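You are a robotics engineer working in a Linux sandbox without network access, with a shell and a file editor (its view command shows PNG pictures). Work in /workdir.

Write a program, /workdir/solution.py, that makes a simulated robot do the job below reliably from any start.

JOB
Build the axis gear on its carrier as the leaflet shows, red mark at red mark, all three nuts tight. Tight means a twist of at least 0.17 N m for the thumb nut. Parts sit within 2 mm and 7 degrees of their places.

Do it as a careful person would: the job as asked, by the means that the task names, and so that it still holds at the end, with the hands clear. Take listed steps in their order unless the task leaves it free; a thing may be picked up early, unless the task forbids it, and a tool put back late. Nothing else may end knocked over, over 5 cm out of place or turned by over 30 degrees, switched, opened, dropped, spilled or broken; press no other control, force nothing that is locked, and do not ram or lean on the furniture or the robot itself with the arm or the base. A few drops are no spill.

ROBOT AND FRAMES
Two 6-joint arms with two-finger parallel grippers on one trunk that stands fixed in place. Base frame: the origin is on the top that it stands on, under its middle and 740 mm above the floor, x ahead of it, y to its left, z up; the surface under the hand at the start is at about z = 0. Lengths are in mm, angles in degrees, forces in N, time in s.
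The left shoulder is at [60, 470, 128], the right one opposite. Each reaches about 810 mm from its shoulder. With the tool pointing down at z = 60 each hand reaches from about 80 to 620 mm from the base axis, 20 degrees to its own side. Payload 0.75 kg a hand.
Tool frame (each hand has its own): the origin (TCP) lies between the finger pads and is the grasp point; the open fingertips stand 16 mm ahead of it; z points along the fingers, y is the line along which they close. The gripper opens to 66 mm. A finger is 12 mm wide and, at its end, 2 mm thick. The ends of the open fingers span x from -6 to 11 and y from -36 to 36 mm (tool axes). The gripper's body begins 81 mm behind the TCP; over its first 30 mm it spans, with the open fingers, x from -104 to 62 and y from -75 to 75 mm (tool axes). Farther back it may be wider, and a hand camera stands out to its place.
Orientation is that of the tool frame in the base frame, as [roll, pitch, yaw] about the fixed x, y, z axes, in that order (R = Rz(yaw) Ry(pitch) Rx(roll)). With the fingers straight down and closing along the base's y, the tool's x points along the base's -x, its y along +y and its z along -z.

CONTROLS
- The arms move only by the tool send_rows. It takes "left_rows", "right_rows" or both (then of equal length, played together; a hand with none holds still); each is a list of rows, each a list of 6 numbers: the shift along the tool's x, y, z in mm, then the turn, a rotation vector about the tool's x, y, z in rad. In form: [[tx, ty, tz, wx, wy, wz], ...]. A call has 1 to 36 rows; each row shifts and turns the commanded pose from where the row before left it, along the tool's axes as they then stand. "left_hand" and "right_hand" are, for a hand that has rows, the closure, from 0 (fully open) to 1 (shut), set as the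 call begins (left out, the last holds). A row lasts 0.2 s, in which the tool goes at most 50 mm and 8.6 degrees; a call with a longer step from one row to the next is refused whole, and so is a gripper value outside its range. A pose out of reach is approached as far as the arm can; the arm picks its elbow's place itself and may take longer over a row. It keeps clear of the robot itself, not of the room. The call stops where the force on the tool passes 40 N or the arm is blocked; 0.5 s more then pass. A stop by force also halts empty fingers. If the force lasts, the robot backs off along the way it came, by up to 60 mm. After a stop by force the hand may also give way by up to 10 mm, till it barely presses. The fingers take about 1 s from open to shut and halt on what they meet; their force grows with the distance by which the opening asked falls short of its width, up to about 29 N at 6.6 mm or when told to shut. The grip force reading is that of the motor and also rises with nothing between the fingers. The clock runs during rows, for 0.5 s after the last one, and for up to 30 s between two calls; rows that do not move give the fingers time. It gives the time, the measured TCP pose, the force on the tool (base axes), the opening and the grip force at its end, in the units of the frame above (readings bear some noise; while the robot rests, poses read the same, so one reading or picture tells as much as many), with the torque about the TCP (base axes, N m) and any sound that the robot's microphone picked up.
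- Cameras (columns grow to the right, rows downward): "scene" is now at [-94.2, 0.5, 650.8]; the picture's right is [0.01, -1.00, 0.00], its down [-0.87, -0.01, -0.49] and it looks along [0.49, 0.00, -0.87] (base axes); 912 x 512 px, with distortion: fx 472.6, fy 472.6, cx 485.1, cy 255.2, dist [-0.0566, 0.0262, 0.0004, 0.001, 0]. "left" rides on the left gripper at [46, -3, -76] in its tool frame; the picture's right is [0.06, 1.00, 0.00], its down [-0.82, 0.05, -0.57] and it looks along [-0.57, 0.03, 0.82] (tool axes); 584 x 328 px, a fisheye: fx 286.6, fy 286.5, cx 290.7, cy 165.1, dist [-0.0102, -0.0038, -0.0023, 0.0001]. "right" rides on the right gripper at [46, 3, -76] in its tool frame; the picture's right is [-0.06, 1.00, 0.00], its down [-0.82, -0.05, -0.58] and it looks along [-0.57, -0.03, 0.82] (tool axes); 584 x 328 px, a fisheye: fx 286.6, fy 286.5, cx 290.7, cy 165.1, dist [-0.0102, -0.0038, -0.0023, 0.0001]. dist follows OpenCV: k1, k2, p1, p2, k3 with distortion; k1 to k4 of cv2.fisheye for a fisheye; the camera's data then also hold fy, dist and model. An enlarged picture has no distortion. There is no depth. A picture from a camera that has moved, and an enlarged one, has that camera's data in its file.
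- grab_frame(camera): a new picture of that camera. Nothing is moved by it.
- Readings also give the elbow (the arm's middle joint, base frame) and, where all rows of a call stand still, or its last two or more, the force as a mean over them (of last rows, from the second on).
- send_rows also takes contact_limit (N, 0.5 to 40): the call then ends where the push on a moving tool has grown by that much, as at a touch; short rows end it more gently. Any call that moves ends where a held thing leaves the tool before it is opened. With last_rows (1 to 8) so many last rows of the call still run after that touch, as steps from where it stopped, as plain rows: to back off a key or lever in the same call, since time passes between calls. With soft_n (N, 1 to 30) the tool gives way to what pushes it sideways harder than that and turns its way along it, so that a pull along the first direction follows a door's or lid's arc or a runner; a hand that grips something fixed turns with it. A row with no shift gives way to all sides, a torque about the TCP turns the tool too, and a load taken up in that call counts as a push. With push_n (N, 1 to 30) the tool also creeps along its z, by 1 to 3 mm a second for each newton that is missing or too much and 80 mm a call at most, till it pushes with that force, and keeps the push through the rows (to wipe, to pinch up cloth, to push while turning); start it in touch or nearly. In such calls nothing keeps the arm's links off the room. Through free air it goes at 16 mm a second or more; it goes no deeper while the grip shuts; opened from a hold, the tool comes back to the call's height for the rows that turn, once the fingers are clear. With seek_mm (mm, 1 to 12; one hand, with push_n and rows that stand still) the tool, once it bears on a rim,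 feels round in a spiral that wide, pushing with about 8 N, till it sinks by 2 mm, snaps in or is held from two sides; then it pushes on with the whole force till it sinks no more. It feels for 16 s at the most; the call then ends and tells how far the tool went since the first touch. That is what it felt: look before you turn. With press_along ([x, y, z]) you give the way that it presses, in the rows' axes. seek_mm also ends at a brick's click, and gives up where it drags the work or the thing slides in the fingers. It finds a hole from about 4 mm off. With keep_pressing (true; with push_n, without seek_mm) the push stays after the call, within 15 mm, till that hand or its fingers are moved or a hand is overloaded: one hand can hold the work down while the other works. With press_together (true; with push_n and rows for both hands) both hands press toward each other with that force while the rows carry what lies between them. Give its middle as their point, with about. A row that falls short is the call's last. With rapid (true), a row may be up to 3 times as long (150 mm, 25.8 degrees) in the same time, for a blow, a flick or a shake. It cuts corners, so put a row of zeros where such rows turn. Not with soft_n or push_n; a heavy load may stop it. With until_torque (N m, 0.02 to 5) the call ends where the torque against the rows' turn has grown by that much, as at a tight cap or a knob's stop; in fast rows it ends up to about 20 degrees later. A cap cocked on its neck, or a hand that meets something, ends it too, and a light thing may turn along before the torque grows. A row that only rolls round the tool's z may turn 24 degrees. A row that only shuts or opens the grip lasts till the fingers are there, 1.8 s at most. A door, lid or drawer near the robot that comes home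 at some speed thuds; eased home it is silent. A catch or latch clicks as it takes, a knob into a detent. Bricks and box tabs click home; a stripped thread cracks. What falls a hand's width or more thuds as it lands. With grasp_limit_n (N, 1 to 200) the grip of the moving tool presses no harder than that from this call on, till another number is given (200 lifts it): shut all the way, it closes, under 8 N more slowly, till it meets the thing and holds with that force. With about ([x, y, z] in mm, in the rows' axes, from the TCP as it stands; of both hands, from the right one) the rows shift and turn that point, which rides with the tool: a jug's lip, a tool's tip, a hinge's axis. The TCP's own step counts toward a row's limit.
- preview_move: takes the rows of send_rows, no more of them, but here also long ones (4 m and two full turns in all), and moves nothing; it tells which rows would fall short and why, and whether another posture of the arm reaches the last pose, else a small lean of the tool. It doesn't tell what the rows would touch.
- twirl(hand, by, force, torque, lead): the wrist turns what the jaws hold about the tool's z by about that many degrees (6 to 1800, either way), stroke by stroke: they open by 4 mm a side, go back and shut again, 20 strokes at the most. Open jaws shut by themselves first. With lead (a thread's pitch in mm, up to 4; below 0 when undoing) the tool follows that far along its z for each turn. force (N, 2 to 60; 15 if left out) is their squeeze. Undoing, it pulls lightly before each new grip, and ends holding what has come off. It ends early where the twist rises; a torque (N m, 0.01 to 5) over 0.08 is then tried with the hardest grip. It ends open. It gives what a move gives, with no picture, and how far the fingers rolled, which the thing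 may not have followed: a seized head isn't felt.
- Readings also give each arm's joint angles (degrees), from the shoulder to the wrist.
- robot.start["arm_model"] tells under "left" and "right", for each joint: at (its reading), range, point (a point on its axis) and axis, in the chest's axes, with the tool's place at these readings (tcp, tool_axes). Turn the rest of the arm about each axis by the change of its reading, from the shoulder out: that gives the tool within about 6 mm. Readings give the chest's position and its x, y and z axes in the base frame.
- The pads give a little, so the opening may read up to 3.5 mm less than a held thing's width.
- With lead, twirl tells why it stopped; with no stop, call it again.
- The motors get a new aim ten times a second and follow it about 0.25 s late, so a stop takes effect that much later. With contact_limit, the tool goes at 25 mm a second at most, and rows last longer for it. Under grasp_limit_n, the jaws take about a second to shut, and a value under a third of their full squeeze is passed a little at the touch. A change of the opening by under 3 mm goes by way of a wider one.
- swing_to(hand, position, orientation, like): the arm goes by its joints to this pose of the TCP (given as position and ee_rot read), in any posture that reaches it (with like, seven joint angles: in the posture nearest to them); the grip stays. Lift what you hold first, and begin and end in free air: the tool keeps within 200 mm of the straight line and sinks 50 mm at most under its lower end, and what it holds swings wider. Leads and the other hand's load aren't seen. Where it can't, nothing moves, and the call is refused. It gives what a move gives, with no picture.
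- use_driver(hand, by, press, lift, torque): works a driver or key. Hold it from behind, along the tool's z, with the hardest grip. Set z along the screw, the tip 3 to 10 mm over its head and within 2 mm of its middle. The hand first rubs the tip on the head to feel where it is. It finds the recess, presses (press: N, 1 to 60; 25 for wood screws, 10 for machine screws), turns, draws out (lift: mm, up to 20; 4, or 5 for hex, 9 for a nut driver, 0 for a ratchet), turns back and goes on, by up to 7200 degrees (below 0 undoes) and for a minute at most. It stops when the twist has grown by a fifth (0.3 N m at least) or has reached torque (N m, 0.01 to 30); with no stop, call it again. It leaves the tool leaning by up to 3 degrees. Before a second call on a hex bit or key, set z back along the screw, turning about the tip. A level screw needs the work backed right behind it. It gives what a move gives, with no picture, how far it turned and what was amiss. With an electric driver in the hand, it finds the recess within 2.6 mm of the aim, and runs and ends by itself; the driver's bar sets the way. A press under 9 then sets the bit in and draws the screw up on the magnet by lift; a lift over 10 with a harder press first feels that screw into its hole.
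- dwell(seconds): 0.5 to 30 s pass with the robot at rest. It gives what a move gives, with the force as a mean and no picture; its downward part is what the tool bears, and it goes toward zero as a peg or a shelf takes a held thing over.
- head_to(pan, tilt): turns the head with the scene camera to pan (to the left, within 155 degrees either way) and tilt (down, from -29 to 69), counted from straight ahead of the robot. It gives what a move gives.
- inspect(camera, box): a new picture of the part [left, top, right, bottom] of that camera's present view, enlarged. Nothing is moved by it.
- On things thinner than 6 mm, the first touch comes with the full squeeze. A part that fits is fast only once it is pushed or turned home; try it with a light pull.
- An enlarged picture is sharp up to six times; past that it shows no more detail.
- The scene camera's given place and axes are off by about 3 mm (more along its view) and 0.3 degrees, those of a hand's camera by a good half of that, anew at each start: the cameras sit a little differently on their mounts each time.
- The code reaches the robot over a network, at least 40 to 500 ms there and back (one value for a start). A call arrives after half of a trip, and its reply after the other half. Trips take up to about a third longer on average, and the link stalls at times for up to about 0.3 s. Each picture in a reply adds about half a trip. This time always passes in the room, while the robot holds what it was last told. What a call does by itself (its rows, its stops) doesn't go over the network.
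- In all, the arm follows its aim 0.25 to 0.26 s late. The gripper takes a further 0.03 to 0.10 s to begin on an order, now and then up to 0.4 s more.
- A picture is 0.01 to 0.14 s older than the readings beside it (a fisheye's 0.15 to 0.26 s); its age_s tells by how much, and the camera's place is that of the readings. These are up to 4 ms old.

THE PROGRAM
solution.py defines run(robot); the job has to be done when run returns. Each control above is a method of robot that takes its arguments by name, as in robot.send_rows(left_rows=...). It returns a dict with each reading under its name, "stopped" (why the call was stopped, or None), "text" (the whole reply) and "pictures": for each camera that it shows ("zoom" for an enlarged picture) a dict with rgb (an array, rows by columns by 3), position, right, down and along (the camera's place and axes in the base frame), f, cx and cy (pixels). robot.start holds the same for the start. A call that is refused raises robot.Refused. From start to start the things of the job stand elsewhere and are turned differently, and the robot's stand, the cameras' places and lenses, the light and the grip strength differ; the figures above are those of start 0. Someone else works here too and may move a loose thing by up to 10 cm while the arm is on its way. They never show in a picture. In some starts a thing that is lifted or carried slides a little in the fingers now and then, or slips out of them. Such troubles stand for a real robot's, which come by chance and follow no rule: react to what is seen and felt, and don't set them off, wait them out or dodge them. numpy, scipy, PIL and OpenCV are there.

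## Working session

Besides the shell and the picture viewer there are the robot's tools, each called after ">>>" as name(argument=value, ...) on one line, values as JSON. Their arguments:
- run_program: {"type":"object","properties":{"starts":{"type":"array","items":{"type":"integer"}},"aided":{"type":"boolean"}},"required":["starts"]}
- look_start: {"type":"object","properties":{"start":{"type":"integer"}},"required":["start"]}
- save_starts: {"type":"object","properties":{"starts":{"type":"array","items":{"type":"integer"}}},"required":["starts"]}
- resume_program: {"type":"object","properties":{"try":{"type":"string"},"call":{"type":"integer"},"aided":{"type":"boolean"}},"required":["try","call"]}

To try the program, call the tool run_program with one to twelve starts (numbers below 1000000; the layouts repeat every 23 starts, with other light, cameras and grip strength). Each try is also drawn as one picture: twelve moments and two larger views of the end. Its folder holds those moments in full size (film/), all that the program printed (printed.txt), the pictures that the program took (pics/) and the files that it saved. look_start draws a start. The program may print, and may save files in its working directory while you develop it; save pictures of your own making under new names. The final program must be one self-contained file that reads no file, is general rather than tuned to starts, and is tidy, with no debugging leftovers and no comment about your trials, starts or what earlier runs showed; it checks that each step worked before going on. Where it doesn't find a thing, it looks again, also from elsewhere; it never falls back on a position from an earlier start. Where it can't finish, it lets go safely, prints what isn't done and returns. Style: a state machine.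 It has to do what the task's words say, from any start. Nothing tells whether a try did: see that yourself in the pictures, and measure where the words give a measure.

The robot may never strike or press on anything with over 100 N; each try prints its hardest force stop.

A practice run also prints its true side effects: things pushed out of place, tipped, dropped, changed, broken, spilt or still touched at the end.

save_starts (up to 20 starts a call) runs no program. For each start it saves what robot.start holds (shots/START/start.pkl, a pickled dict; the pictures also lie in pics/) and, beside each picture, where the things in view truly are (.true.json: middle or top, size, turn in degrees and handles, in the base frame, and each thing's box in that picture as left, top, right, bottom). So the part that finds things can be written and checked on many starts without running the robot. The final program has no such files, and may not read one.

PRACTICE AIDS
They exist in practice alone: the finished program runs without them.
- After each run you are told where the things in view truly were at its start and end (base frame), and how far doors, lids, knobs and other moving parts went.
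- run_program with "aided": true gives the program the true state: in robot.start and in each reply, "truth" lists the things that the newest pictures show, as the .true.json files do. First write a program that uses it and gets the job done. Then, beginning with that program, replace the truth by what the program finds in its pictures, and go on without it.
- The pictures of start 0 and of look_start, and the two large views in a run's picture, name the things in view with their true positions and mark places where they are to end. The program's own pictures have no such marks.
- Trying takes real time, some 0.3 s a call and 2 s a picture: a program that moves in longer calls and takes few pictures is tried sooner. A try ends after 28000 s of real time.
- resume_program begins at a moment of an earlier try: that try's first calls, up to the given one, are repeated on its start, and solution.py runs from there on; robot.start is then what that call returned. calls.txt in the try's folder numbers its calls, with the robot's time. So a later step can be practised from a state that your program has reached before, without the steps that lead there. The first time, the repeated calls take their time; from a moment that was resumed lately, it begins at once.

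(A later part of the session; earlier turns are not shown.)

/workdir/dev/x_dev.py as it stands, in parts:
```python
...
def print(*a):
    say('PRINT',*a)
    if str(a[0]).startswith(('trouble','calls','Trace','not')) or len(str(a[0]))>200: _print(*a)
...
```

```bash
cd /workdir; sed -n 271,520p src/h_job.py
```

```text
        survey, wanted = Survey(self.room, whole, tiles), [kind for kind, _ in self.steps]
        survey.find_parts(wanted)
        if wanted[0] in FLAT and not self.room.has_loose(wanted[0]):
            survey.find_lodged(wanted[0], self.last_place)
        survey.find_strangers()
        for arm in self.arms:
            arm.wall = self.room.sides[arm.side]
        return self.calibrate

    def calibrate(self):
        """Shows the base to each hand camera from several sides, to learn where the hand truly is."""
        base = self.room.base
        for arm in [arm for arm in self.arms[::-1] if len(arm.sightings) < 2]:
            self.park(but=arm)
            out = bearing(base.place - arm.shoulder)
            for swing, lean in ((-65, 20), (-5, 5), (10, 28), (40, 10), (80, 25)):
                T = viewpoint(base.place + UP * 30, 135, out + swing * arm.sign, lean)
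                if awkwardness(arm, T, JAW, self.room.posts(), 0, 30) < 12:
                    self.travel(arm, T)
                    view = arm.look(base.place + UP * 30, 125)
                    reach = 8 if arm.sightings else 36
                    for _, start in sweep(view, BASE.body, spun(base.T, range(-6, 7, 3)), spots(reach, 2.5), 2.5):
                        fit = Fit([view], BASE.body, start, [9, 9, 9, 5, 5, 5], widths=(4, 3, 2, 1, 0.5, 0.25))
                        if fit.share > 0.4:
                            arm.calibrate(view, fit.T, base.T)
        return self.search

    def search(self):
        """If the next part is not yet found, looks for it with the hand cameras, first near where a part was last seen."""
        room, kind, last = self.room, self.steps[0][0], self.last_place
        for place in [last, *sorted(LOOKOUTS, key=lambda place: norm(place - last))]:
            if room.has_loose(kind):
                break
            arm = min(self.arms, key=lambda arm: norm(place - arm.shoulder))
            out = bearing(place - arm.shoulder)
            poses = [viewpoint(place, 150, out + swing, lean) for lean in (0, 20, -20) for swing in (0, 60, -60)]
            T = next((T for T in poses if awkwardness(arm, T, JAW, room.posts(), 0, 30) < 8), None)
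            if T is not None:
                self.park(but=arm)
                arm.open_to(JAW)
                self.travel(arm, T)
                Glance(room, arm.look(place, 115)).find_part(kind)
        return self.choose

    def choose(self):
        """Plans the next carry. A part that sits badly on the base comes first."""
        if not self.steps or self.troubles >= PATIENCE:
            return self.finish
        room, kind, seat = self.room, self.steps[0][0], self.seat()
        parts = [thing for thing in room.loose if thing.kind.part is kind]
        parts = [thing for thing in parts if room.on_base(thing)] or parts
        for part in sorted(parts, key=lambda thing: (thing.kind in FALLEN, norm(thing.place - seat[:3, 3]))):
            plan = plan_carry(room, self.arms, part, seat, detour=not self.on_its_stud(part))
            if plan:
                self.plan = plan
                return self.approach
        room.mirages += parts
        self.troubles += 1
        raise Trouble(f'no {kind.name} can be taken')

    def approach(self):
        """Brings the open hand over the part and makes sure that it is there."""
        arm, part, grip, room = self.arm, self.plan.part, self.plan.grip, self.room
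        self.park(but=arm)
        self.seen, self.strokes, self.twists = room.base.T, 0, []
        arm.open_to(grip.opening)
        first = self.way_in()[0]
        self.travel(arm, raised(first, free_rise(first, hand_points(grip.opening), room.posts(), grip.depth + 16)))
        if not self.find():
            room.mirages.append(part)
            room.loose.remove(part)
            raise Trouble(f'the {part.kind.name} is not where it was')
        return self.grasp

    def grasp(self):
        """Shuts the fingers on the part; their opening tells whether they have it."""
        arm, plan = self.arm, self.plan
        grip, part = plan.grip, plan.part
        first, *rest = self.way_in()
        self.settle(first, free_rise(first, hand_points(grip.opening), self.room.posts(), grip.depth + 10), PAD, 2.0)
        if rest:
            arm.go(arm.path(rest, 4.0))
        held = inv(arm.pose) @ part.T @ plan.taking
        held[1, 3] = inv(grip.T)[1, 3]
        arm.grip(0)
        if not -4.5 < arm.width - grip.width < 2:
            raise Trouble(f'the grip missed the {part.kind.name}')
        self.held = held
        return self.set_down if plan.rest else self.screw if self.on_its_stud(part) else self.bring

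    def bring(self):
        """Carries the part over its seat and looks whether it is still in the hand."""
        goal = self.tool_for(ENTRY[self.kind])
        self.rise = free_rise(goal, self.outside(self.arm), self.room.posts(self.plan.part), 20)
        self.travel(self.arm, raised(goal, self.rise))
        self.at_seat = True
        self.take_aim()
        return self.insert

    def insert(self):
        """Lowers the part into its seat. Where it meets a rim, it is lifted and tried again a little aside."""
        arm, kind = self.arm, self.kind
        aside, aimed = MIDDLE, 0
        for attempt in range(10):
            if not aimed:
                self.settle(self.tool_for(ENTRY[kind] + 4), self.rise - 4, self.held[:3, 3], 1.5)
                self.take_aim()
                aside, aimed = MIDDLE, 3
            search = heading(137 * attempt) * 0.55 * np.sqrt(max(0, attempt - 1))
            arm.go(arm.swoop(self.tool_for(ENTRY[kind], aside + search), self.rise, 7.0, beyond=5))
            shift = arm.miss(self.held[:3, 3])
            if kind is NUT and self.over_the_stud():
                return self.screw
            if kind is NUT or shift[2] > 2.5:
                aside, aimed = aside - 0.5 * (aside + shift) * [1, 1, 0], aimed - 1
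                continue
            arm.go(arm.path([self.tool_for(LET_GO[kind] + self.plan.grip.early - 1, aside)], 6.0))
            if arm.miss(self.held[:3, 3])[2] < 4:
                return self.release
            aimed = 0
        raise Trouble(f'the {kind.name} does not go in')

    def screw(self):
        """Runs the nut down by strokes of the wrist, the last ones in steps, till the twist rises."""
        arm = self.arm
        self.held, self.at_seat, arm.doubt = None, True, 8.0
        while True:
            if self.thread > 2:
                twist = self.wind(STROKE, until_torque=SNUG)
            else:
                twist = self.wind(min(STROKE, arm.roll + 45))
            if twist >= SNUG or self.rolled_aside():
                return self.tighten
            self.idle_twists.append(arm.twist)
            if arm.roll > STROKE - 10:
                self.take_new_grip()

    def tighten(self):
        """With a new grip, turns on in short steps till the twist rises, and by one step more, in which the pads slip."""
        self.take_new_grip()
        twists = []
        for roll in np.arange(20, 150, 20) - STROKE:
            twists.append(self.wind(roll))
            if max(twists[:-1], default=0) > SNUG or self.rolled_aside() or not self.arm.on_track:
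                break
        if max(twists) < SNUG and not self.rolled_aside():
            return self.screw
        self.twists.append(max(twists))
        rounds = 2 if max(self.twists) > TIGHT + 0.02 else 4
        return self.tighten if len(self.twists) < rounds else self.release

    def release(self):
        """Opens the fingers a little and draws them straight up."""
        arm = self.arm
        arm.grip(self.plan.grip.width + 7)
        self.held = None
        here = arm.pose_at(arm.aim)
        arm.forget()
        arm.go(arm.path([reachable_height(arm, here, max(125, here[2, 3] + 25))], 22.0))
        return self.check

    def check(self):
        """Measures the part on its seat, from other sides too if need be. One that sits badly is taken again."""
        arm, room, part, goal = self.arm, self.room, self.plan.part, self.plan.goal
        self.at_seat = False
        top, out = carry(goal, UP * self.kind.height), bearing(goal[:3, 3] - arm.shoulder)
        sides = [viewpoint(top, 125, out + swing, 15) for swing in (0, 60, -60)]
        sights = self.find_at_seat()
        for side in sorted(sides, key=lambda T: T[:3, 0] @ arm.pose[:3, 0]):
            if len(sights) < 2 and not any(map(self.sits_well, sights)) and awkwardness(arm, side, JAW, room.posts(), 0, 30) < 20:
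                self.travel(arm, side)
                sights += self.find_at_seat()
        if not sights:
            room.loose.remove(part)
            raise Trouble(f'the {part.kind.name} is not on its seat')
        T = sights[-1]
        slack = part.kind is NUT and max(self.twists, default=0) < TIGHT
        if not self.sits_well(T) or (slack and self.troubles < PATIENCE - 3):
            print(f'trouble: the {part.kind.name}', 'is not tight enough' if self.sits_well(T) else 'sits badly')
            part.T = upright(T)
            self.troubles += 1
            return self.choose
        self.shortfalls += ['a thumb nut is seated, but did not read as tight'] * slack
        part.T = upright(T, goal[2, 3])
        room.loose.remove(part)
        room.built.append(part)
        self.steps.pop(0)
        self.troubles = 0
        for arm in self.arms:
            arm.mishaps = []
        return self.choose

    def set_down(self):
        """Stands the part on the table, for the other hand or for a better grip. A righted flat part must be found anew."""
        arm, plan, room = self.arm, self.plan, self.room
        goal = plan.goal @ plan.grip.T
        rise = free_rise(goal, self.outside(arm), room.posts(plan.part), 22)
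        self.travel(arm, raised(goal, rise))
        self.study([])
        if awkwardness(arm, plan.goal @ inv(self.held), plan.grip.opening, room.posts(plan.part), 0, 8) < BRUSHING:
            goal = plan.goal @ inv(self.held)
        arm.go(arm.swoop(goal, rise, 7.0, beyond=1.5))
        self.held = None
        arm.grip(plan.grip.opening)
        room.loose = [plan.rest if thing is plan.part else thing for thing in room.loose]
        arm.go(arm.path([raised(goal, rise + 6)], 12.0))
        return self.survey if plan.rest.kind in FLAT and self.kind in FALLEN else self.choose

    def recover(self):
        """Gets the hand empty and clear, and finds out how things stand. Fingers that jam on opening are eased."""
        plan, room = self.plan, self.room
        if room.base is None:
            return self.begin
        for arm in self.arms:
            arm.mishaps += [arm.bound] * (not arm.parked)
        if plan is None or not self.steps:
            return self.survey if self.steps else self.finish
        if self.held is not None and plan.arm.width > plan.grip.width / 2:
            self.at_seat = False
            home = Plan(plan.arm, plan.part, plan.grip, plan.taking, plan.part.T @ plan.taking, 0, plan.part)
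            way = (0, plan.arm, plan.grip, plan.taking)
            self.plan = plan_relay(room, self.arms, plan.part, self.seat(), [way], plan.part.kind) or home
            return self.set_down
        if self.at_seat:
            return self.release
        self.held = None
        plan.arm.grip(plan.grip.opening)
        if plan.arm.width < plan.grip.opening - 4:
            plan.arm.grip(plan.arm.width - 4)
        return self.survey

    def let_go(self):
        """The last resort: sets down what is held right where the hand is, and rises."""
        if self.plan:
            arm = self.arm
            if self.held is not None:
                arm.play([[*(arm.read[2, :3] * -5), 0, 0, 0]] * 36, contact_limit=8)
            arm.grip(self.plan.grip.opening)
            arm.play([[*(arm.read[2, :3] * 10), 0, 0, 0]] * 6)

    def finish(self):
        """Takes the hands clear of the work."""
        self.park()


def run(robot):
    job = Job(robot)
    job.run(job.begin)
    undone = job.shortfalls + [kind.name for kind, _ in job.steps]
    print('not done: ' + '; '.join(undone) if undone else 'done: all parts are seated and the nuts are tight')
```

```bash
cd /workdir; cat src/e_room.py
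```

```text
# ---------------------------------------------------------------- the table and what stands on it

HUES = {'wood': (0, 0), 'grey': (-0.18, 0.27), 'gold': (0.09, -0.74), 'blue': (-0.61, 0.84),
        'red': (0.93, 0.15), 'green': (-1.05, -0.24)}
COLOUR_BITS = {colour: 1 << k for k, colour in enumerate([*HUES, 'black'])}
SHOULDERS = {'left': np.array([60.0, 470.0, 128.0]), 'right': np.array([60.0, -470.0, 128.0])}
OWN_POSTS = np.array([[x, y, radius, top] for x, y, _ in SHOULDERS.values() for radius, top in ((103, 5), (71, 175))]
                     + [[0, 0, 56, 12], [0, 0, 46, 92], [0, 0, 24, 700]])
TRAY_HOLES_Z = 4.0
SLOPES = spots(20, 1) * 0.03


def upright(T, z=None):
    """T stood straight, at the height z if that is given."""
    return frame([T[0, 3], T[1, 3], T[2, 3] if z is None else z], yaw=yaw_of(T))


def colours_of(view, wood):
    """For each pixel, a bit for each colour that it may show, judged against the wood. Dull steel and shiny black overlap."""
    shade = np.log((cv2.GaussianBlur(view.rgb.astype(np.float32), (0, 0), 1.0) + 4) / np.float32(wood + 4))
    hue, light = shade[..., [0, 2]] - shade[..., 1:2], shade[..., 1]
    nearest = np.argmin([norm(hue - np.float32(known)) for known in HUES.values()], 0)
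    masks = {colour: nearest == k for k, colour in enumerate(HUES)}
    masks['black'], masks['grey'] = masks['grey'] & (light < -0.45), masks['grey'] & (light > -0.9)
    return sum(mask * np.uint8(COLOUR_BITS[colour]) for colour, mask in masks.items())


def close_colours(view):
    """The colours of a hand camera's view, whose warmest quarter is taken to be wood."""
    rgb = view.rgb[::4, ::4].reshape(-1, 3).astype(float)
    warmth = (rgb[:, 0] - rgb[:, 2]) / (rgb[:, 1] + 30) - view.covered[::4, ::4].ravel()
    return colours_of(view, np.median(rgb[warmth >= np.percentile(warmth, 75)], 0))


def coloured(view, colour, points):
    """Whether each point shows that colour."""
    pixels = view.project(points)
    return (view.sample(pixels, view.colours, cv2.INTER_NEAREST) & COLOUR_BITS[colour] > 0) & view.inside(pixels)


def streak(view, kind, T):
    """The pose near T of a shiny lying rod, whose edges are lost in reflections, by the streak of its colour; or None."""
    half = np.array([kind.part.height / 2, kind.part.radius])
    around = level(grid(*(half + [9, 6]), 0.7), 1.3 * half[1])
    for _ in range(4):
        hits = coloured(view, kind.colour, carry(T, around))
        points = around[hits, :2] @ [1, 1j]
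        if len(points) < 50:
            return None
        middle = points.mean()
        T = T @ frame([middle.real, middle.imag, 0], yaw=np.angle(((points - middle) ** 2).sum(), deg=True) / 2)
    off = np.abs(around[:, :2])
    core, ends, halo = (off < half * [1, 0.4]).all(1), off[:, 0] > 0.7 * half[0], (off > half + 3).any(1)
    return T if min(hits[core].mean(), hits[core & ends].mean() + 0.1) - 3 * hits[halo].mean() > 0.55 else None


def turned_to_mark(views, T):
    """The ring's pose turned by whole holes so that its red mark lies at -x, and how plain the mark is."""
    marks = np.array([heading(180 + a) * 65 + UP * 25 for a in np.arange(-2.5, 2.6, 0.5)])
    poses = [nudge(T, [0, 0, 0, 0, 0, k * RING.period]) for k in range(7)]
    redness = np.zeros(7)
    for view in views:
        pixels = view.project(np.array([carry(pose, marks) for pose in poses]))
        rgb = view.sample(pixels, view.rgb).astype(float) + 4
        red = np.log(rgb[..., 0] * rgb[..., 2] / rgb[..., 1] ** 2)
        redness = np.maximum(redness, ((red - np.median(red)) * view.inside(pixels)).max(1))
    return poses[redness.argmax()], np.diff(np.sort(redness))[-1]


class Thing:
    """A thing of a kind at its pose T."""

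    def __init__(self, kind, T, score=1.0):
        self.kind, self.T, self.score = kind, T, score

    @property
    def place(self):
        return self.T[:3, 3]

    @property
    def middle(self):
        return carry(self.T, UP * self.kind.height / 2)

    @property
    def hull(self):
        return carry(self.T, self.kind.shape.points)

    @property
    def posts(self):
        if self.kind is LEAFLET:
            points = carry(self.T, level(grid(148.5, 207.5, 20) + [148.5, 0]))
            return np.c_[points[:, :2], np.full(len(points), 10.0), points[:, 2] + 10]
        own = self.kind.shape.posts
        tops = carry(self.T, own[:, [0, 1, 3]])
        return np.c_[tops[:, :2], own[:, 2], tops[:, 2]]

    def matches(self, other):
        return other.kind is self.kind and norm(other.place - self.place) < 5

    def clashes(self, other):
        a, b = self.posts, other.posts
        return (norm(a[:, None, :2] - b[:, :2]) < a[:, 2:3] + b[:, 2] - 4).any()


class Room:
    """What is known of the table: the base, the fixed things, the loose parts and those built in.

    Mirages are parts that a close look did not bear out.
    """

    def __init__(self):
        self.base = self.camera_error = None
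        self.fixtures, self.loose, self.built = [], [], []
        self.strangers, self.sides = np.zeros((0, 4)), {}
        self.mirages = []

    @property
    def things(self):
        return [self.base] + self.fixtures + self.loose + self.built

    def posts(self, without=None):
        return np.vstack([OWN_POSTS, self.strangers] + [thing.posts for thing in self.things if thing is not without])

    def floor(self, points):
        """How high the table, the tray or the base with its ring is at these points."""
        supports = [thing for thing in [self.base] + self.fixtures + self.built[:1] if thing.kind is not LEAFLET]
        tops = [(thing.kind.shape.top(carry(inv(thing.T), points)), thing.place[2]) for thing in supports]
        return np.max([(top > 0) * (top + z) for top, z in tops], 0)

    def rest(self, kind, T):
        """The pose in which a part comes to rest at T's place and turn. A flat one may lie aslant across an edge."""
        T = upright(T, 0)
        if kind not in FLAT:
            z = self.floor(T[None, :3, 3])[0]
            return upright(T, z if kind in FALLEN else TRAY_HOLES_Z * np.isclose(z, TRAY.height))
        sole = carry(T, kind.sole)
        middles = (self.floor(sole) - SLOPES @ (sole - T[:3, 3]).T).max(1)
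        k = (middles + 0.1 * norm(SLOPES)).argmin()
        return frame(T[:3, 3] + UP * middles[k], turn(np.degrees(np.cross(unit(SLOPES[k] + UP), UP))) @ T[:3, :3])

    def rests(self, kind, T, eye):
        """The poses in which a part may rest that looks from eye as if it stood on the table at T."""
        ray, heights = eye - carry(T, UP * kind.height / 2), np.arange(3, 22, 3)
        poses = [self.rest(kind, frame(ray * z / ray[2]) @ T) for z in heights]
        poses = [pose for pose, z in zip(poses, heights) if abs(pose[2, 3] - z) < 2]
        return poses if self.floor(T[None, :3, 3]).any() else poses + [T]

    @contextlib.contextmanager
    def moved(self, part, thing):
        """The room as it would be with that thing in the part's stead."""
        loose = self.loose
        self.loose = [thing if other is part else other for other in loose]
        yield
        self.loose = loose

    def has_loose(self, kind):
        return any(part.kind.part is kind and not any(map(part.matches, self.mirages)) for part in self.loose)

    def on_base(self, thing):
        return norm((thing.place - self.base.place)[:2]) < RING.radius

    def screens(self, place, reach, without=None):
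        """The bodies near a place, which may hide what is looked for there."""
        return [(thing.kind.shape, thing.T) for thing in self.things
                if thing is not without and norm(thing.place[:2] - place[:2]) < reach + thing.kind.radius]

    def assembly(self):
        """The base with the parts built in, as bodies in its frame."""
        return BASE.body + [(thing.kind.shape, inv(self.base.T) @ thing.T) for thing in self.built]


class Search:
    """Finds loose parts in some views; each view is searched at its share of the places on the table."""
    TABLE = level(grid(355, 600, 1.5) + [305, 0])

    def __init__(self, room, views):
        self.room, self.views = room, views
        places = self.TABLE[(self.TABLE[:, 1] < room.sides['left']) & (self.TABLE[:, 1] > -room.sides['right'])]
        places = places[norm(places - room.base.place) > 80]
        off_middle = np.array([np.abs(view.project(places + UP * 15) / view.size - 0.5).max(1) for view in views])
        self.shares = [places[(off_middle.min(0) < 0.5) & (off_middle.argmin(0) == k)] for k in range(len(views))]

    def showing(self, kind, T):
        """The views that show a part at T."""
        return [view for view in self.views if view.inside(view.project(carry(T, kind.face))).any()]

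    def candidates(self, kind):
        """Everything that looks like a part of this kind."""
        found = []
        cell = 3 if kind.radius > 15 else 1.5
        for view, places in zip(self.views, self.shares):
            places = places[::1 if cell < 2 else 3]
            places = places[coloured(view, kind.colour, places[:, None] + kind.face[::6]).any(1)]
            places = places[coloured(view, kind.colour, places[:, None] + kind.face[::2]).mean(1) > 0.55]
            if len(places):
                for score, T in sweep(view, kind.body, spun(frame(), kind.yaws), places, cell, count=8, apart=kind.radius * 1.5):
                    for pose in self.room.rests(kind, T, view.T[:3, 3]) if score > 0.2 else []:
                        found += self.closer(view, kind, pose)
        return found

    def closer(self, view, kind, T):
        """A list with the part near T, if a closer study bears it out."""
        lying = streak(view, kind, T) if kind in SHINY_RODS else None
        if lying is not None:
            return [Thing(kind, lying, 0.58)]
        near = sweep(view, kind.body, spun(T, [0] if kind.radius > 30 else kind.yaws), spots(6, 1), 1)
        if not near or near[0][0] < 0.3:
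            return []
        views, aslant = self.showing(kind, T), lean_of(T) > 1
        spread = [3, 3, *((1, 4, 4) if aslant else (0.3, 0.1, 0.1)), 8 if kind.period else 0.01]
        fit = Fit(views, kind.body, near[0][1], spread, widths=(1.5, 0.7))
        T = fit.T if aslant else upright(fit.T, T[2, 3])
        score = max((score for other in views for score, _ in sweep(other, kind.body, [T], spots(0, 1), 1)), default=0)
        face = np.max([coloured(other, kind.colour, carry(T, kind.face)) for other in views or [view]], 0)
        face &= view.in_sight(carry(T, kind.face), [(thing.kind.shape, thing.T) for thing in self.room.built])
        if score < 0.45 or face.mean() < 0.5:
            return []
        return [Thing(kind, turned_to_mark(views, T)[0] if kind is RING else T, score)]

    def add_parts(self, wanted):
        """Adds to the loose parts, the plainest first, till there are as many of each sort as are wanted."""
        room = self.room
        kinds = [kind for kind in [*dict.fromkeys(wanted), *FALLEN] if kind.part in wanted]
        found = [thing for kind in kinds for thing in self.candidates(kind)]
        for thing in found:
            thing.score -= 0.05 * (thing.kind in FALLEN or lean_of(thing.T) > 1) + 0.12 * sum(map(thing.matches, room.mirages))
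        for thing in sorted(found, key=lambda thing: -thing.score):
            taken = sum(other.kind.part is thing.kind.part for other in room.loose)
            if taken < wanted.count(thing.kind.part) and thing.score > 0.3 and not any(map(thing.clashes, room.loose)):
                room.loose.append(thing)
        return found


class Glance(Search):
    """A search in one picture of a hand camera."""

    def __init__(self, room, view):
        for thing in room.things:
            if thing.kind is not TRAY:
                view.cover(thing.hull)
        view.colours = close_colours(view)
        super().__init__(room, [view])

    def find_part(self, kind):
        """Adds one more part of that sort, if one is to be seen. It is then no stranger any more."""
        room, known = self.room, len(self.room.loose)
        self.add_parts([kind] * (1 + sum(thing.kind.part is kind for thing in room.loose)))
        for part in room.loose[known:]:
            room.strangers = room.strangers[norm(room.strangers[:, :2] - part.place[:2]) > kind.radius + kind.height + 10]


class Survey(Search):
    """A search of the whole table, in a picture of the scene camera and enlarged tiles of it."""
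    TILES = [np.array([x, y, 15.0]) for x in (70, 275, 500) for y in (-400, -135, 135, 400)]

    def __init__(self, room, whole, tiles):
        self.room, self.whole, self.views = room, whole, tiles
        wood = np.median(whole.sample(whole.project(level(grid(200, 400, 15) + [300, 0])), whole.rgb), 0)
        if room.base is None:
            self.find_base()
        for view in [whole] + tiles:
            view.T, view.colours = inv(room.camera_error) @ view.T, colours_of(view, wood)
            for x, y, radius, top in OWN_POSTS[OWN_POSTS[:, 3] > 10]:
                view.cover(np.vstack([level(circle(radius, (x - back, y)), z) for back in (0, 99) for z in (0, min(top, 120))]))
        self.find_sides()
        self.find_fixtures()
        super().__init__(room, tiles)
        self.shares = [places[whole.inside(whole.project(places))] for places in self.shares]

    def find_base(self):
        """Finds the base, and by it how far the camera's given pose is off."""
        found = sweep(self.whole, BASE.body, spun(frame([290, 0, 0]), range(-18, 19, 6)), spots(240, 4), 4, count=3, apart=30)
        spread = [5, 5, 4, 0.3, 0.3, 5]
        for _, start in found:
            rough = Fit([self.whole], BASE.body, start, spread, widths=(4, 2, 1))
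            fit = Fit(self.views, BASE.body, rough.T, spread, widths=(4, 2, 1, 0.5))
            if fit.share > 0.3:
                self.room.base = Thing(BASE, upright(fit.T, 0))
                self.room.camera_error = fit.T @ inv(self.room.base.T)
                return
        raise Trouble('the base is not to be seen')

    def find_fixtures(self):
        """Finds the tray and the leaflet, which the hands must keep clear of."""
        self.room.fixtures = []
        beside = frame(self.room.base.place + [0, -240, 0])
        for score, T in sweep(self.whole, TRAY.body, spun(beside, range(-24, 25, 3)), spots(120, 4), 4):
            fit = Fit(self.views, TRAY.body, T, [5, 5, 0.3, 0.1, 0.1, 5], widths=(4, 2, 1))
            if fit.share > 0.3:
                self.room.fixtures.append(Thing(TRAY, upright(fit.T, 0), fit.share))
        leaning = [T @ frame(axes=turn([0, -63, 0])) for T in spun(frame([520, 0, 2]), range(-24, 25, 3))]
        for score, T in sweep(self.whole, LEAFLET.body, leaning, level(grid(110, 280, 7)), 7):
            fit = Fit([self.whole], LEAFLET.body, T, [3, 9, 9, 4, 2, 2], widths=(8, 4, 2))
            self.room.fixtures.append(Thing(LEAFLET, fit.T, score))
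            self.whole.cover(self.room.fixtures[-1].hull)

    def find_sides(self):
        """How far the table reaches to either side; a wall may stand there."""
        rows = np.array([[[x, y, 0.0] for y in range(0, 1000, 5)] for x in range(300, 601, 30)])
        for side, sign in (('left', 1), ('right', -1)):
            wood = coloured(self.whole, 'wood', rows * [1, sign, 1])
            stretch = cv2.erode(wood.astype(np.uint8), np.ones((1, 7), np.uint8))
            self.room.sides[side] = np.median((stretch * rows[..., 1]).max(1)) + 15

    def find_parts(self, wanted):
        """Finds the loose parts anew, but for those on the base."""
        self.room.loose = [thing for thing in self.room.loose if self.room.on_base(thing)]
        return self.add_parts(wanted)

    def find_lodged(self, kind, last):
        """Adds a flat part that has fallen on other things, on the base or near its last place, if one is to be seen."""
        room, found = self.room, []
        screens, toward = room.screens(room.base.place, 0), unit(self.whole.T[:3, 3] - room.base.place)
        places = np.vstack([spots(110, 5) + room.base.place, spots(80, 5) + last]) + UP * 35
        if kind is not RING:
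            places = places[np.argsort(-coloured(self.whole, kind.colour, places[:, None] + kind.face).mean(1))[:100]]
        slants = [frame(axes=turn(tilt)) for tilt in spots(50, 10) if turn(tilt)[:, 2] @ toward > 0.4]
        poses = [T for slant in slants for T in spun(slant, [0] if kind is RING else kind.yaws[::2])]
        for _, T in sweep(self.whole, kind.body, poses, places, 4, count=12, apart=8):
            views = self.showing(kind, T)
            for widths in ((5, 3, 1.5), (2, 1, 0.5)):
                T = max(spun(T, kind.yaws), key=lambda pose: Fit(views, kind.body, pose, [0] * 6, screens, widths[-1:]).share)
                fit = Fit(views, kind.body, T, [6, 6, 15, 10, 10, 10], screens, widths)
                T = fit.T
            if fit.share > 0.42 and T[:3, 2] @ toward > 0.3:
                found.append(Thing(kind, turned_to_mark(views, T)[0] if kind is RING else T, fit.share))
        room.loose += sorted(found, key=lambda thing: thing.score)[-1:]

    def find_strangers(self):
        """Posts for whatever else is not wood, as tall as the picture allows."""
        view = self.whole
        for thing in self.room.things:
            view.cover(np.vstack([thing.hull + shift for shift in spots(7, 7)]))
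        for x, y, radius, top in OWN_POSTS:
            view.cover(np.vstack([level(circle(1.1 * radius + 10, (x, y)), z) for z in (0, min(top, 175))]))
        places = level(grid(290, 600, 9) + [330, 0])
        heights = np.arange(0, 91, 6)
        pixels = view.project(places[:, None] + heights[:, None] * UP)
        solid = ~coloured(view, 'wood', places[:, None] + heights[:, None] * UP) & view.inside(pixels)
        tops = np.cumprod(solid, 1).sum(1) * 6.0
        self.room.strangers = np.c_[places[:, :2], np.full(len(places), 7.0), tops][tops > 6]
```

```bash
cd /workdir; python - <<'E'
from PIL import Image
import glob
ims=[]
for s in range(200,208):
    im=Image.open(f'runs/033_start{s}/film.png'); print(im.size)
    ims.append(im)
E
cat dev/t67.py; cat dev/ckl.py; cat dev/t73.py; cat dev/x_exp10.py
```

```text
(1280, 1000)
(1280, 1000)
(1280, 1000)
(1280, 1000)
(1280, 1000)
(1280, 1000)
(1280, 1000)
(1280, 1000)
from ckl import *
import sys,time
for a in sys.argv[1:]:
  for d in sorted(glob.glob('/workdir/runs/%03d_start*'%int(a))):
    st=int(d.split('start')[-1]); L=log(int(a),st); V=[vw(l) for l in L[:13]]
    for v in V: v.covered[:]=0
    room=Room(); t=time.time(); S=Survey(room,V[0],V[1:]); f=S.find_parts([k for k,_ in STEPS]); S.find_strangers()
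    print(a,st,'%.0fs'%(time.time()-t),'n',len(room.loose),' | '.join('%s %.0f %.0f s%.2f'%(t.kind.name,*t.place[:2],t.score) for t in room.loose if t.kind in FALLEN or t.score<.6),'|| rest',' '.join('%s %.0f %.0f %.2f'%(t.kind.name,*t.place[:2],t.score) for t in sorted(f,key=lambda t:-t.score) if not any(map(t.clashes,room.loose)))[:200],flush=True)
"""offline loader of checkpoints: from ckl import *; job=ck(run,start,call)"""
import glob,io,zlib,pickle,build
open('/workdir/dev/lib.py','w').write(build.source())
from dbg import *
class FakeRobot:
    Refused=KeyError; n=0
def _revive(o,memo):
    if id(o) in memo: return memo[id(o)]
    if isinstance(o,dict) and '__cls__' in o:
        x=memo[id(o)]=object.__new__(getattr(lib,o['__cls__'])); x.__dict__.update({k:_revive(v,memo) for k,v in o.items() if k!='__cls__'}); return x
    if type(o) is list: x=memo[id(o)]=[]; x.extend(_revive(v,memo) for v in o); return x
    if type(o) is tuple: return tuple(_revive(v,memo) for v in o)
    return o
def ck(run,start,call,state="*"):
    job=_ck(run,start,call,state)
    for a in job.arms: a.__dict__.setdefault("bound",a.read); a.__dict__.setdefault("off_centre",0.); a.__dict__.setdefault("mishaps",[])
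    return job
def _ck(run,start,call,state):
    f=sorted(glob.glob(rundir(run,start)+'/ck/%04d_%s.pkl'%(call,state)))[0]
    class U(pickle.Unpickler):
        def persistent_load(s,p): return FakeRobot() if p=='robot' else KN[p[1]]
    raw=U(io.BytesIO(zlib.decompress(open(f,'rb').read()))).load(); return _revive(dict(raw)['job'],{})
from t69 import *
ims=[]
def resurvey(run,st,k=-1):
    L=log(run,st); ids=[l['i'] for l in L if l['tag']=='survey'][::13]; cks=sorted(glob.glob(rundir(run,st)+'/ck/*_survey.pkl'))
    job=ck(run,st,int(cks[k].split('/')[-1][:4]),'survey'); room=job.room; V=[vw(l) for l in L[ids[k]:ids[k]+13]]
    for v in V: v.covered[:]=0; v.T=room.camera_error@v.T
    return job,V
for run,st,kind in [eval(a) for a in sys.argv[1:]]:
    if run==29: job,V,tr,L=scene(st); print([x for x in tr if x[0]==kind.name])
    else: job,V=resurvey(run,st,1)
    room=job.room; room.__dict__.setdefault('mirages',[]); S=Survey(room,V[0],V[1:13]); old=[t for t in room.loose if t.kind is not kind]; room.loose=[]; t0=time.time()
    S.find_lodged(kind,job.plan.part.place*[1,1,0] if run!=29 else [x for x in tr if x[0]==kind.name][0][1]*[1,1,0]+[20,20,0]); print(run,st,kind.name,'%.0fs'%(time.time()-t0),room.base.place)
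    for t in list(room.loose):
        print('   ',t.place,lean_of(t.T),t.score); room.loose=old+[t]; S.find_strangers(); job.steps=[s for s in STEPS if s[0] is kind]
        p=plan_carry(room,job.arms,t,job.seat()); print('    plan',p and (p.arm.side,p.grip.width,p.grip.lean,round(p.cost),p.rest and p.rest.place,lean_of((t.T@p.taking@p.grip.T)@frame(axes=DOWNWARD))))
        v=min(V[1:13],key=lambda v:norm(v.project(t.place)-v.size/2)); ims.append(draw(v,t.kind.body,t.T))
if ims: sheet(ims,2,800)
import os
START=int(os.getcwd().split('start')[-1]); RNG=np.random.default_rng(START)
def PATCH0(job):
    job.steps=STEPS[:5]+[STEPS[15]]+STEPS[5:15]+STEPS[16:]
    ob=Job.bring; todo=[RING,RING,COVER]+([BLUE_DISC,RED_DISC] if START%2 else [RED_DISC])+[BLACK_CAM]*(START%4==0)
    if START%2: todo.remove(RING)
    def bring(self):
        arm,room,kind,part=self.arm,self.room,self.kind,self.plan.part
        if kind not in todo: return ob(self)
        todo.remove(kind)
        for n in range(40):
            P=room.base.place+heading(bearing(arm.shoulder-room.base.place)+RNG.uniform(-80,80))*RNG.uniform(15,80)
            G=frame(P-room.base.place)@self.tool_for(92); G=frame(G[:3,3],turn(UP*RNG.uniform(-25,25))@G[:3,:3])
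            if awkwardness(arm,G,40,room.posts(part),0,8)<12: break
        else: say('no drop place'); return ob(self)
        self.travel(arm,G); arm.grip(self.plan.grip.opening); self.held=None
        arm.follow(arm.path([reachable_height(arm,G,G[2,3]+30)],10.0)); say('dropped',kind.name,P,'from base',P-room.base.place)
        raise Trouble('injected drop '+kind.name)
    bring.__name__='bring'; Job.bring=bring
```

View /workdir/runs/033_start207/film.png

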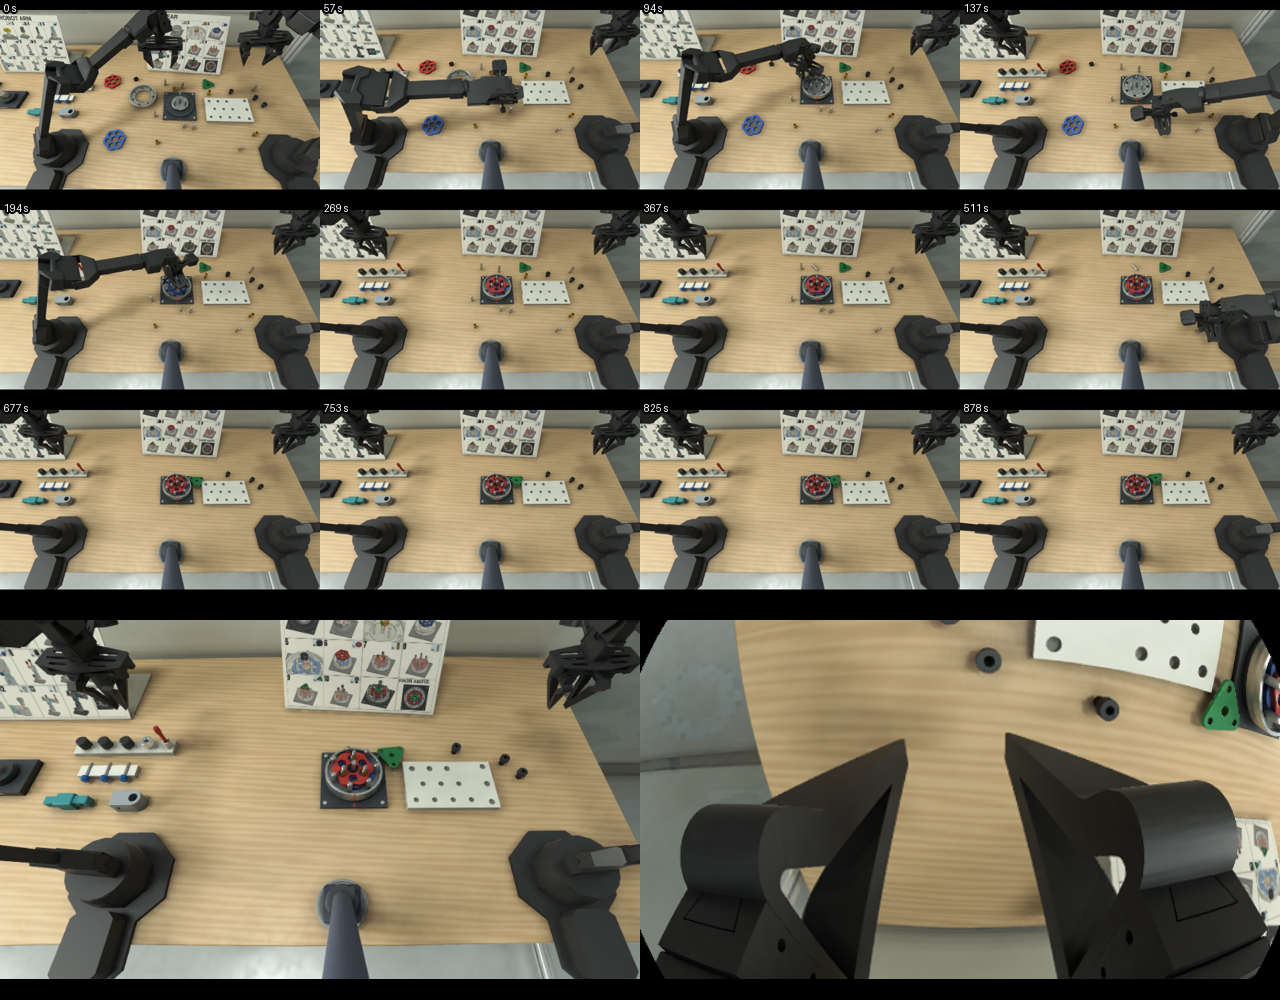

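```bash
cd /workdir; cat src/d_pictures.py; ls runs/033_start207/pics | tail -32; cat runs/033_start207/pics/631_zoom.json
```

```text
# ---------------------------------------------------------------- pictures

EDGE = 3.0


class View:
    """A picture with its lens and the pose (T) that its camera is taken to have."""

    def __init__(self, picture):
        self.rgb = np.ascontiguousarray(picture['rgb'])
        self.size = np.array(self.rgb.shape[1::-1])
        self.focal = np.array([picture['f'], picture.get('fy', picture['f'])], float)
        self.centre = np.array([picture['cx'], picture['cy']], float)
        self.model, self.dist = picture.get('model'), picture.get('dist')
        axes = np.array([picture['right'], picture['down'], picture['along']], float).T
        self.T = frame(picture['position'], Rotation.from_matrix(axes).as_matrix())
        self.covered = np.zeros(self.rgb.shape[:2], np.uint8)

    @functools.lru_cache(5)
    def tone(self):
        return np.sqrt(self.rgb.astype(np.float32) + 6) * 16

    def project(self, points):
        """The pixels that show the points."""
        p = carry(inv(self.T), points)
        if self.model == 'fisheye':
            r = np.maximum(norm(p[..., :2]), 1e-9)
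            a = np.arctan2(r, p[..., 2])
            xy = p[..., :2] * (a * np.polyval(np.r_[self.dist[::-1], 1], a * a) / r)[..., None]
        else:
            xy = p[..., :2] / np.maximum(p[..., 2:], 1e-3)
            if self.model is not None:
                k1, k2, p1, p2, k3 = self.dist
                x, y = xy[..., 0], xy[..., 1]
                r = x * x + y * y
                xy = np.stack([x * k + 2 * p1 * x * y + p2 * (r + 2 * x * x),
                               y * k + p1 * (r + 2 * y * y) + 2 * p2 * x * y], -1)
        return xy * self.focal + self.centre

    def cover(self, points):
        """Blanks the hull of these points out of the picture."""
        hull = cv2.convexHull(np.clip(self.project(points), -3000, 3000).astype(np.int32))
        cv2.fillConvexPoly(self.covered, hull, 255)

    def inside(self, pixels, margin=3):
        ok = ((pixels > margin) & (pixels < self.size - 1 - margin)).all(-1)
        ok &= self.sample(pixels, self.covered) == 0
        if self.model == 'fisheye':
            ok &= norm((pixels - self.centre) / self.focal) < 0.98
        return ok

    def box(self, place, radius, aspect=1.0):
        """The box to enlarge so as to see a ball of that radius."""
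        half = np.clip(radius * self.focal[0] / norm(place - self.T[:3, 3]), 24, self.size[1] / 2) * np.array([aspect, 1])
        middle = np.clip(self.project(np.asarray(place, float)), half, self.size - half)
        return [float(v) for v in np.r_[middle - half, middle + half]]

    @staticmethod
    def sample(pixels, image, blend=cv2.INTER_LINEAR):
        count = pixels.size // 2
        rows = np.zeros((count // 1024 + 1, 1024, 2), np.float32)
        rows.reshape(-1, 2)[:count] = pixels.reshape(-1, 2)
        out = cv2.remap(image, rows, None, blend, borderMode=cv2.BORDER_REPLICATE)
        return out.reshape(-1, *image.shape[2:])[:count].reshape(pixels.shape[:-1] + image.shape[2:])

    def in_sight(self, points, bodies):
        """Which of the points none of the bodies (shape, pose) hides."""
        seen = np.ones(len(points), bool)
        for shape, pose in bodies:
            back = inv(pose)
            seen[seen] = ~shape.hides(carry(back, points[seen]), carry(back, self.T[:3, 3]))
        return seen

    def visible_edges(self, bodies, T, others=(), anywhere=False):
        """Edge points and directions, in the frame T, of bodies (shape, pose in T) that nothing hides."""
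        placed = [(shape, T @ pose) for shape, pose in bodies]
        eye = self.T[:3, 3]
        points, tangents = [], []
        for shape, pose in placed:
            p, t = shape.edges(carry(inv(pose), eye))
            points.append(carry(pose, p))
            tangents.append(t @ pose[:3, :3].T)
        points, tangents = np.vstack(points), np.vstack(tangents)
        keep = np.flatnonzero(self.inside(self.project(points)) | anywhere)
        keep = keep[self.in_sight(points[keep], placed + list(others))]
        return carry(inv(T), points[keep]), tangents[keep] @ T[:3, :3]

    def across(self, points, tangents):
        """Pixels of edge points and the picture's directions along and across them."""
        pixels = self.project(points)
        along = unit(self.project(points + 0.05 * tangents) - pixels)
        return pixels, along, along[..., ::-1] * [1, -1]

    def profiles(self, points, tangents, reach):
        """Edge strength on a line across each edge point, for whole pixels from -reach to reach."""
        pixels, along, normal = self.across(points, tangents)
        s = np.arange(-reach - 2, reach + 3)
        grid = (pixels[:, None, None] + normal[:, None, None] * s[:, None, None]
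                + along[:, None, None] * np.array([-2, -1, 0, 1, 2])[:, None])
        line = self.sample(grid, self.tone()).mean(2)
        slope = (2 * (line[:, 3:-1] - line[:, 1:-3]) + line[:, 4:] - line[:, :-4]) / 8
        return pixels, normal, norm(slope)

    @functools.lru_cache(6)
    def grain(self, sigma):
        """For each pixel, how clearly an edge runs by and which way (as the doubled angle of its normal)."""
        smooth = cv2.GaussianBlur(self.tone(), (0, 0), sigma)
        gx, gy = (cv2.Sobel(smooth, cv2.CV_32F, *order) * (max(1.0, sigma) / 8) for order in ((1, 0), (0, 1)))
        xx, yy, xy = (cv2.transform(a * b, np.ones((1, 3))) for a, b in ((gx, gx), (gy, gy), (gx, gy)))
        return cv2.GaussianBlur(np.dstack([xx - yy, 2 * xy]) / (xx + yy + EDGE ** 2)[..., None], (0, 0), sigma)


def spots(reach, cell):
    """Level shifts on a grid within the reach."""
    line = np.arange(-(reach // cell), reach // cell + 1) * cell
    shifts = np.stack(np.meshgrid(line, line, [0.0]), -1).reshape(-1, 3)
    return shifts[norm(shifts) <= reach]


def spun(T, yaws):
    """T turned about its own z by each of the yaws."""
    return [T @ frame(yaw=yaw) for yaw in yaws]


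def sweep(view, bodies, poses, shifts, cell, others=(), count=1, apart=6.0, in_part=False):
    """The best of the poses, each tried at all the shifts, with their scores. In part, what is out of view does not count."""
    blur = cell * view.focal[0] / norm(poses[0][:3, 3] + shifts.mean(0) - view.T[:3, 3])
    field = view.grain(round(max(2.0, 1.2 * blur)) / 3)
    scores = np.zeros((len(poses), len(shifts)))
    for pose, score in zip(poses, scores):
        points, tangents = view.visible_edges(bodies, frame(shifts.mean(0)) @ pose, others, anywhere=True)
        stride = len(points) // 160 + 1
        points, tangents = carry(pose, points[::stride]), tangents[::stride] @ pose[:3, :3].T
        for first in range(0, len(shifts) * (len(points) > 0), 250):
            pixels, _, normal = view.across(points + shifts[first:first + 250, None], tangents)
            a, b = np.moveaxis(view.sample(pixels, field), -1, 0)
            x, y = np.moveaxis(normal, -1, 0)
            seen = view.inside(pixels)
            score[first:first + 250] = ((a * (x * x - y * y) + b * 2 * x * y) * seen).mean(1) / (seen.mean(1) + 0.1) ** in_part
    best, found = scores.max(0), []
    while len(found) < count and best.max() > 0:
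        k = best.argmax()
        found.append((best[k], frame(shifts[k]) @ poses[scores[:, k].argmax()]))
        best[norm(shifts - shifts[k]) < apart] = 0
    return found


def nearest_edges(strength, width):
    """For each profile the offset and the clearness of its best peak near the middle."""
    reach = strength.shape[1] // 2
    a, b, c = strength[:, :-2], strength[:, 1:-1], strength[:, 2:]
    s = np.arange(1 - reach, reach)
    clear = b * b / (b * b + EDGE ** 2) * ((b >= a) & (b > c))
    best = (clear * b ** 0.3 * np.exp(-0.5 * (s / width[:, None]) ** 2)).argmax(1)
    k = np.arange(len(best))
    a, b, c = a[k, best], b[k, best], c[k, best]
    return s[best] + np.clip(0.5 * (a - c) / np.minimum(a - 2 * b + c, -1e-6), -0.5, 0.5), clear[k, best]


class Fit:
    """The pose T of some bodies that lays their edges on those of the views; share of the count edge points agree.

    Spread says how far T may be from the start, and widths how far an edge is sought in each round.
    """

    def __init__(self, views, bodies, start, spread, others=(), widths=(2.0, 1.0, 0.5, 0.25)):
        T, hold = start, np.diag(1 / np.maximum(np.asarray(spread, float), 1e-3) ** 2)
        self.T, self.share, self.count = T, 0.0, 0
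        for width in widths:
            seen = [(view, *view.visible_edges(bodies, T, others)) for view in views]
            seen = [item for item in seen if len(item[1]) > 3]
            if not seen:
                return
            for _ in range(3):
                J, r, clear, tolerance = map(np.concatenate, zip(*(self.match(*item, T, width) for item in seen)))
                step, offset = np.zeros(6), step_between(start, T)
                for _ in range(4):
                    agree = clear / (1 + ((r - J @ step) / tolerance) ** 2) ** 2
                    w = agree / (2 * tolerance) ** 2
                    step = np.linalg.solve(J.T @ (J * w[:, None]) + hold, J.T @ (w * r) - hold @ offset)
                T = nudge(T, step)
        self.T, self.share, self.count = T, float(agree.mean()), len(agree)

    @staticmethod
    def match(view, points, tangents, T, width):
        """For each edge point: how it moves with the pose, how far off and how clear its edge is, and the tolerance."""
        world = carry(T, points)
        scale = view.focal[0] / norm(world - view.T[:3, 3])
        width = np.maximum(width * scale, 1.0)
        pixels, normal, strength = view.profiles(world, tangents @ T[:3, :3].T, int(2 * width.max()) + 2)
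        offset, clear = nearest_edges(strength, width)
        J = np.stack([((view.project(carry(nudge(T, d), points)) - pixels) * normal).sum(1) / 0.01
                      for d in np.eye(6) * 0.01], 1)
        return J, offset, clear, width * 0.8


def best_fit(view, kind, poses, shifts, spread, others, trust=1.0):
    """The best fit of a part, begun from the first and likeliest of the poses, and from what a near and a wide sweep find."""
    spread = np.array(spread) * [1, 1, 1, 1, 1, bool(kind.period)]
    starts = poses[:1]
    for some_poses, some_shifts, count in ((poses[:3], shifts[norm(shifts) < 4.5], 2), (poses, shifts, 5)):
        starts += [T for _, T in sweep(view, kind.body, some_poses, some_shifts, 1, others, count, 2.2, in_part=True)]
    fits = [Fit([view], kind.body, T, spread, others, (1.5, 0.7, 0.3, 0.2)) for T in starts]
    return max(fits, key=lambda fit: fit.share - trust * norm(step_between(poses[0], fit.T).reshape(2, 3)) @ [0.007, 0.004])
620_zoom.json
620_zoom.png
621_zoom.json
621_zoom.png
624_zoom.json
624_zoom.png
630_scene.json
630_scene.png
631_zoom.json
631_zoom.png
632_zoom.json
632_zoom.png
633_zoom.json
633_zoom.png
634_zoom.json
634_zoom.png
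635_zoom.json
635_zoom.png
636_zoom.json
636_zoom.png
637_zoom.json
637_zoom.png
638_zoom.json
638_zoom.png
639_zoom.json
639_zoom.png
640_zoom.json
640_zoom.png
641_zoom.json
641_zoom.png
642_zoom.json
642_zoom.png
{"position": [-95.6, 0.0, 649.4], "right": [0.0005, -1.0, 0.0], "down": [-0.8824, -0.0004, -0.4705], "along": [0.4705, 0.0002, -0.8824], "f": 1449.2, "cx": -456.7, "cy": -92.1, "age_s": 0.044}
```

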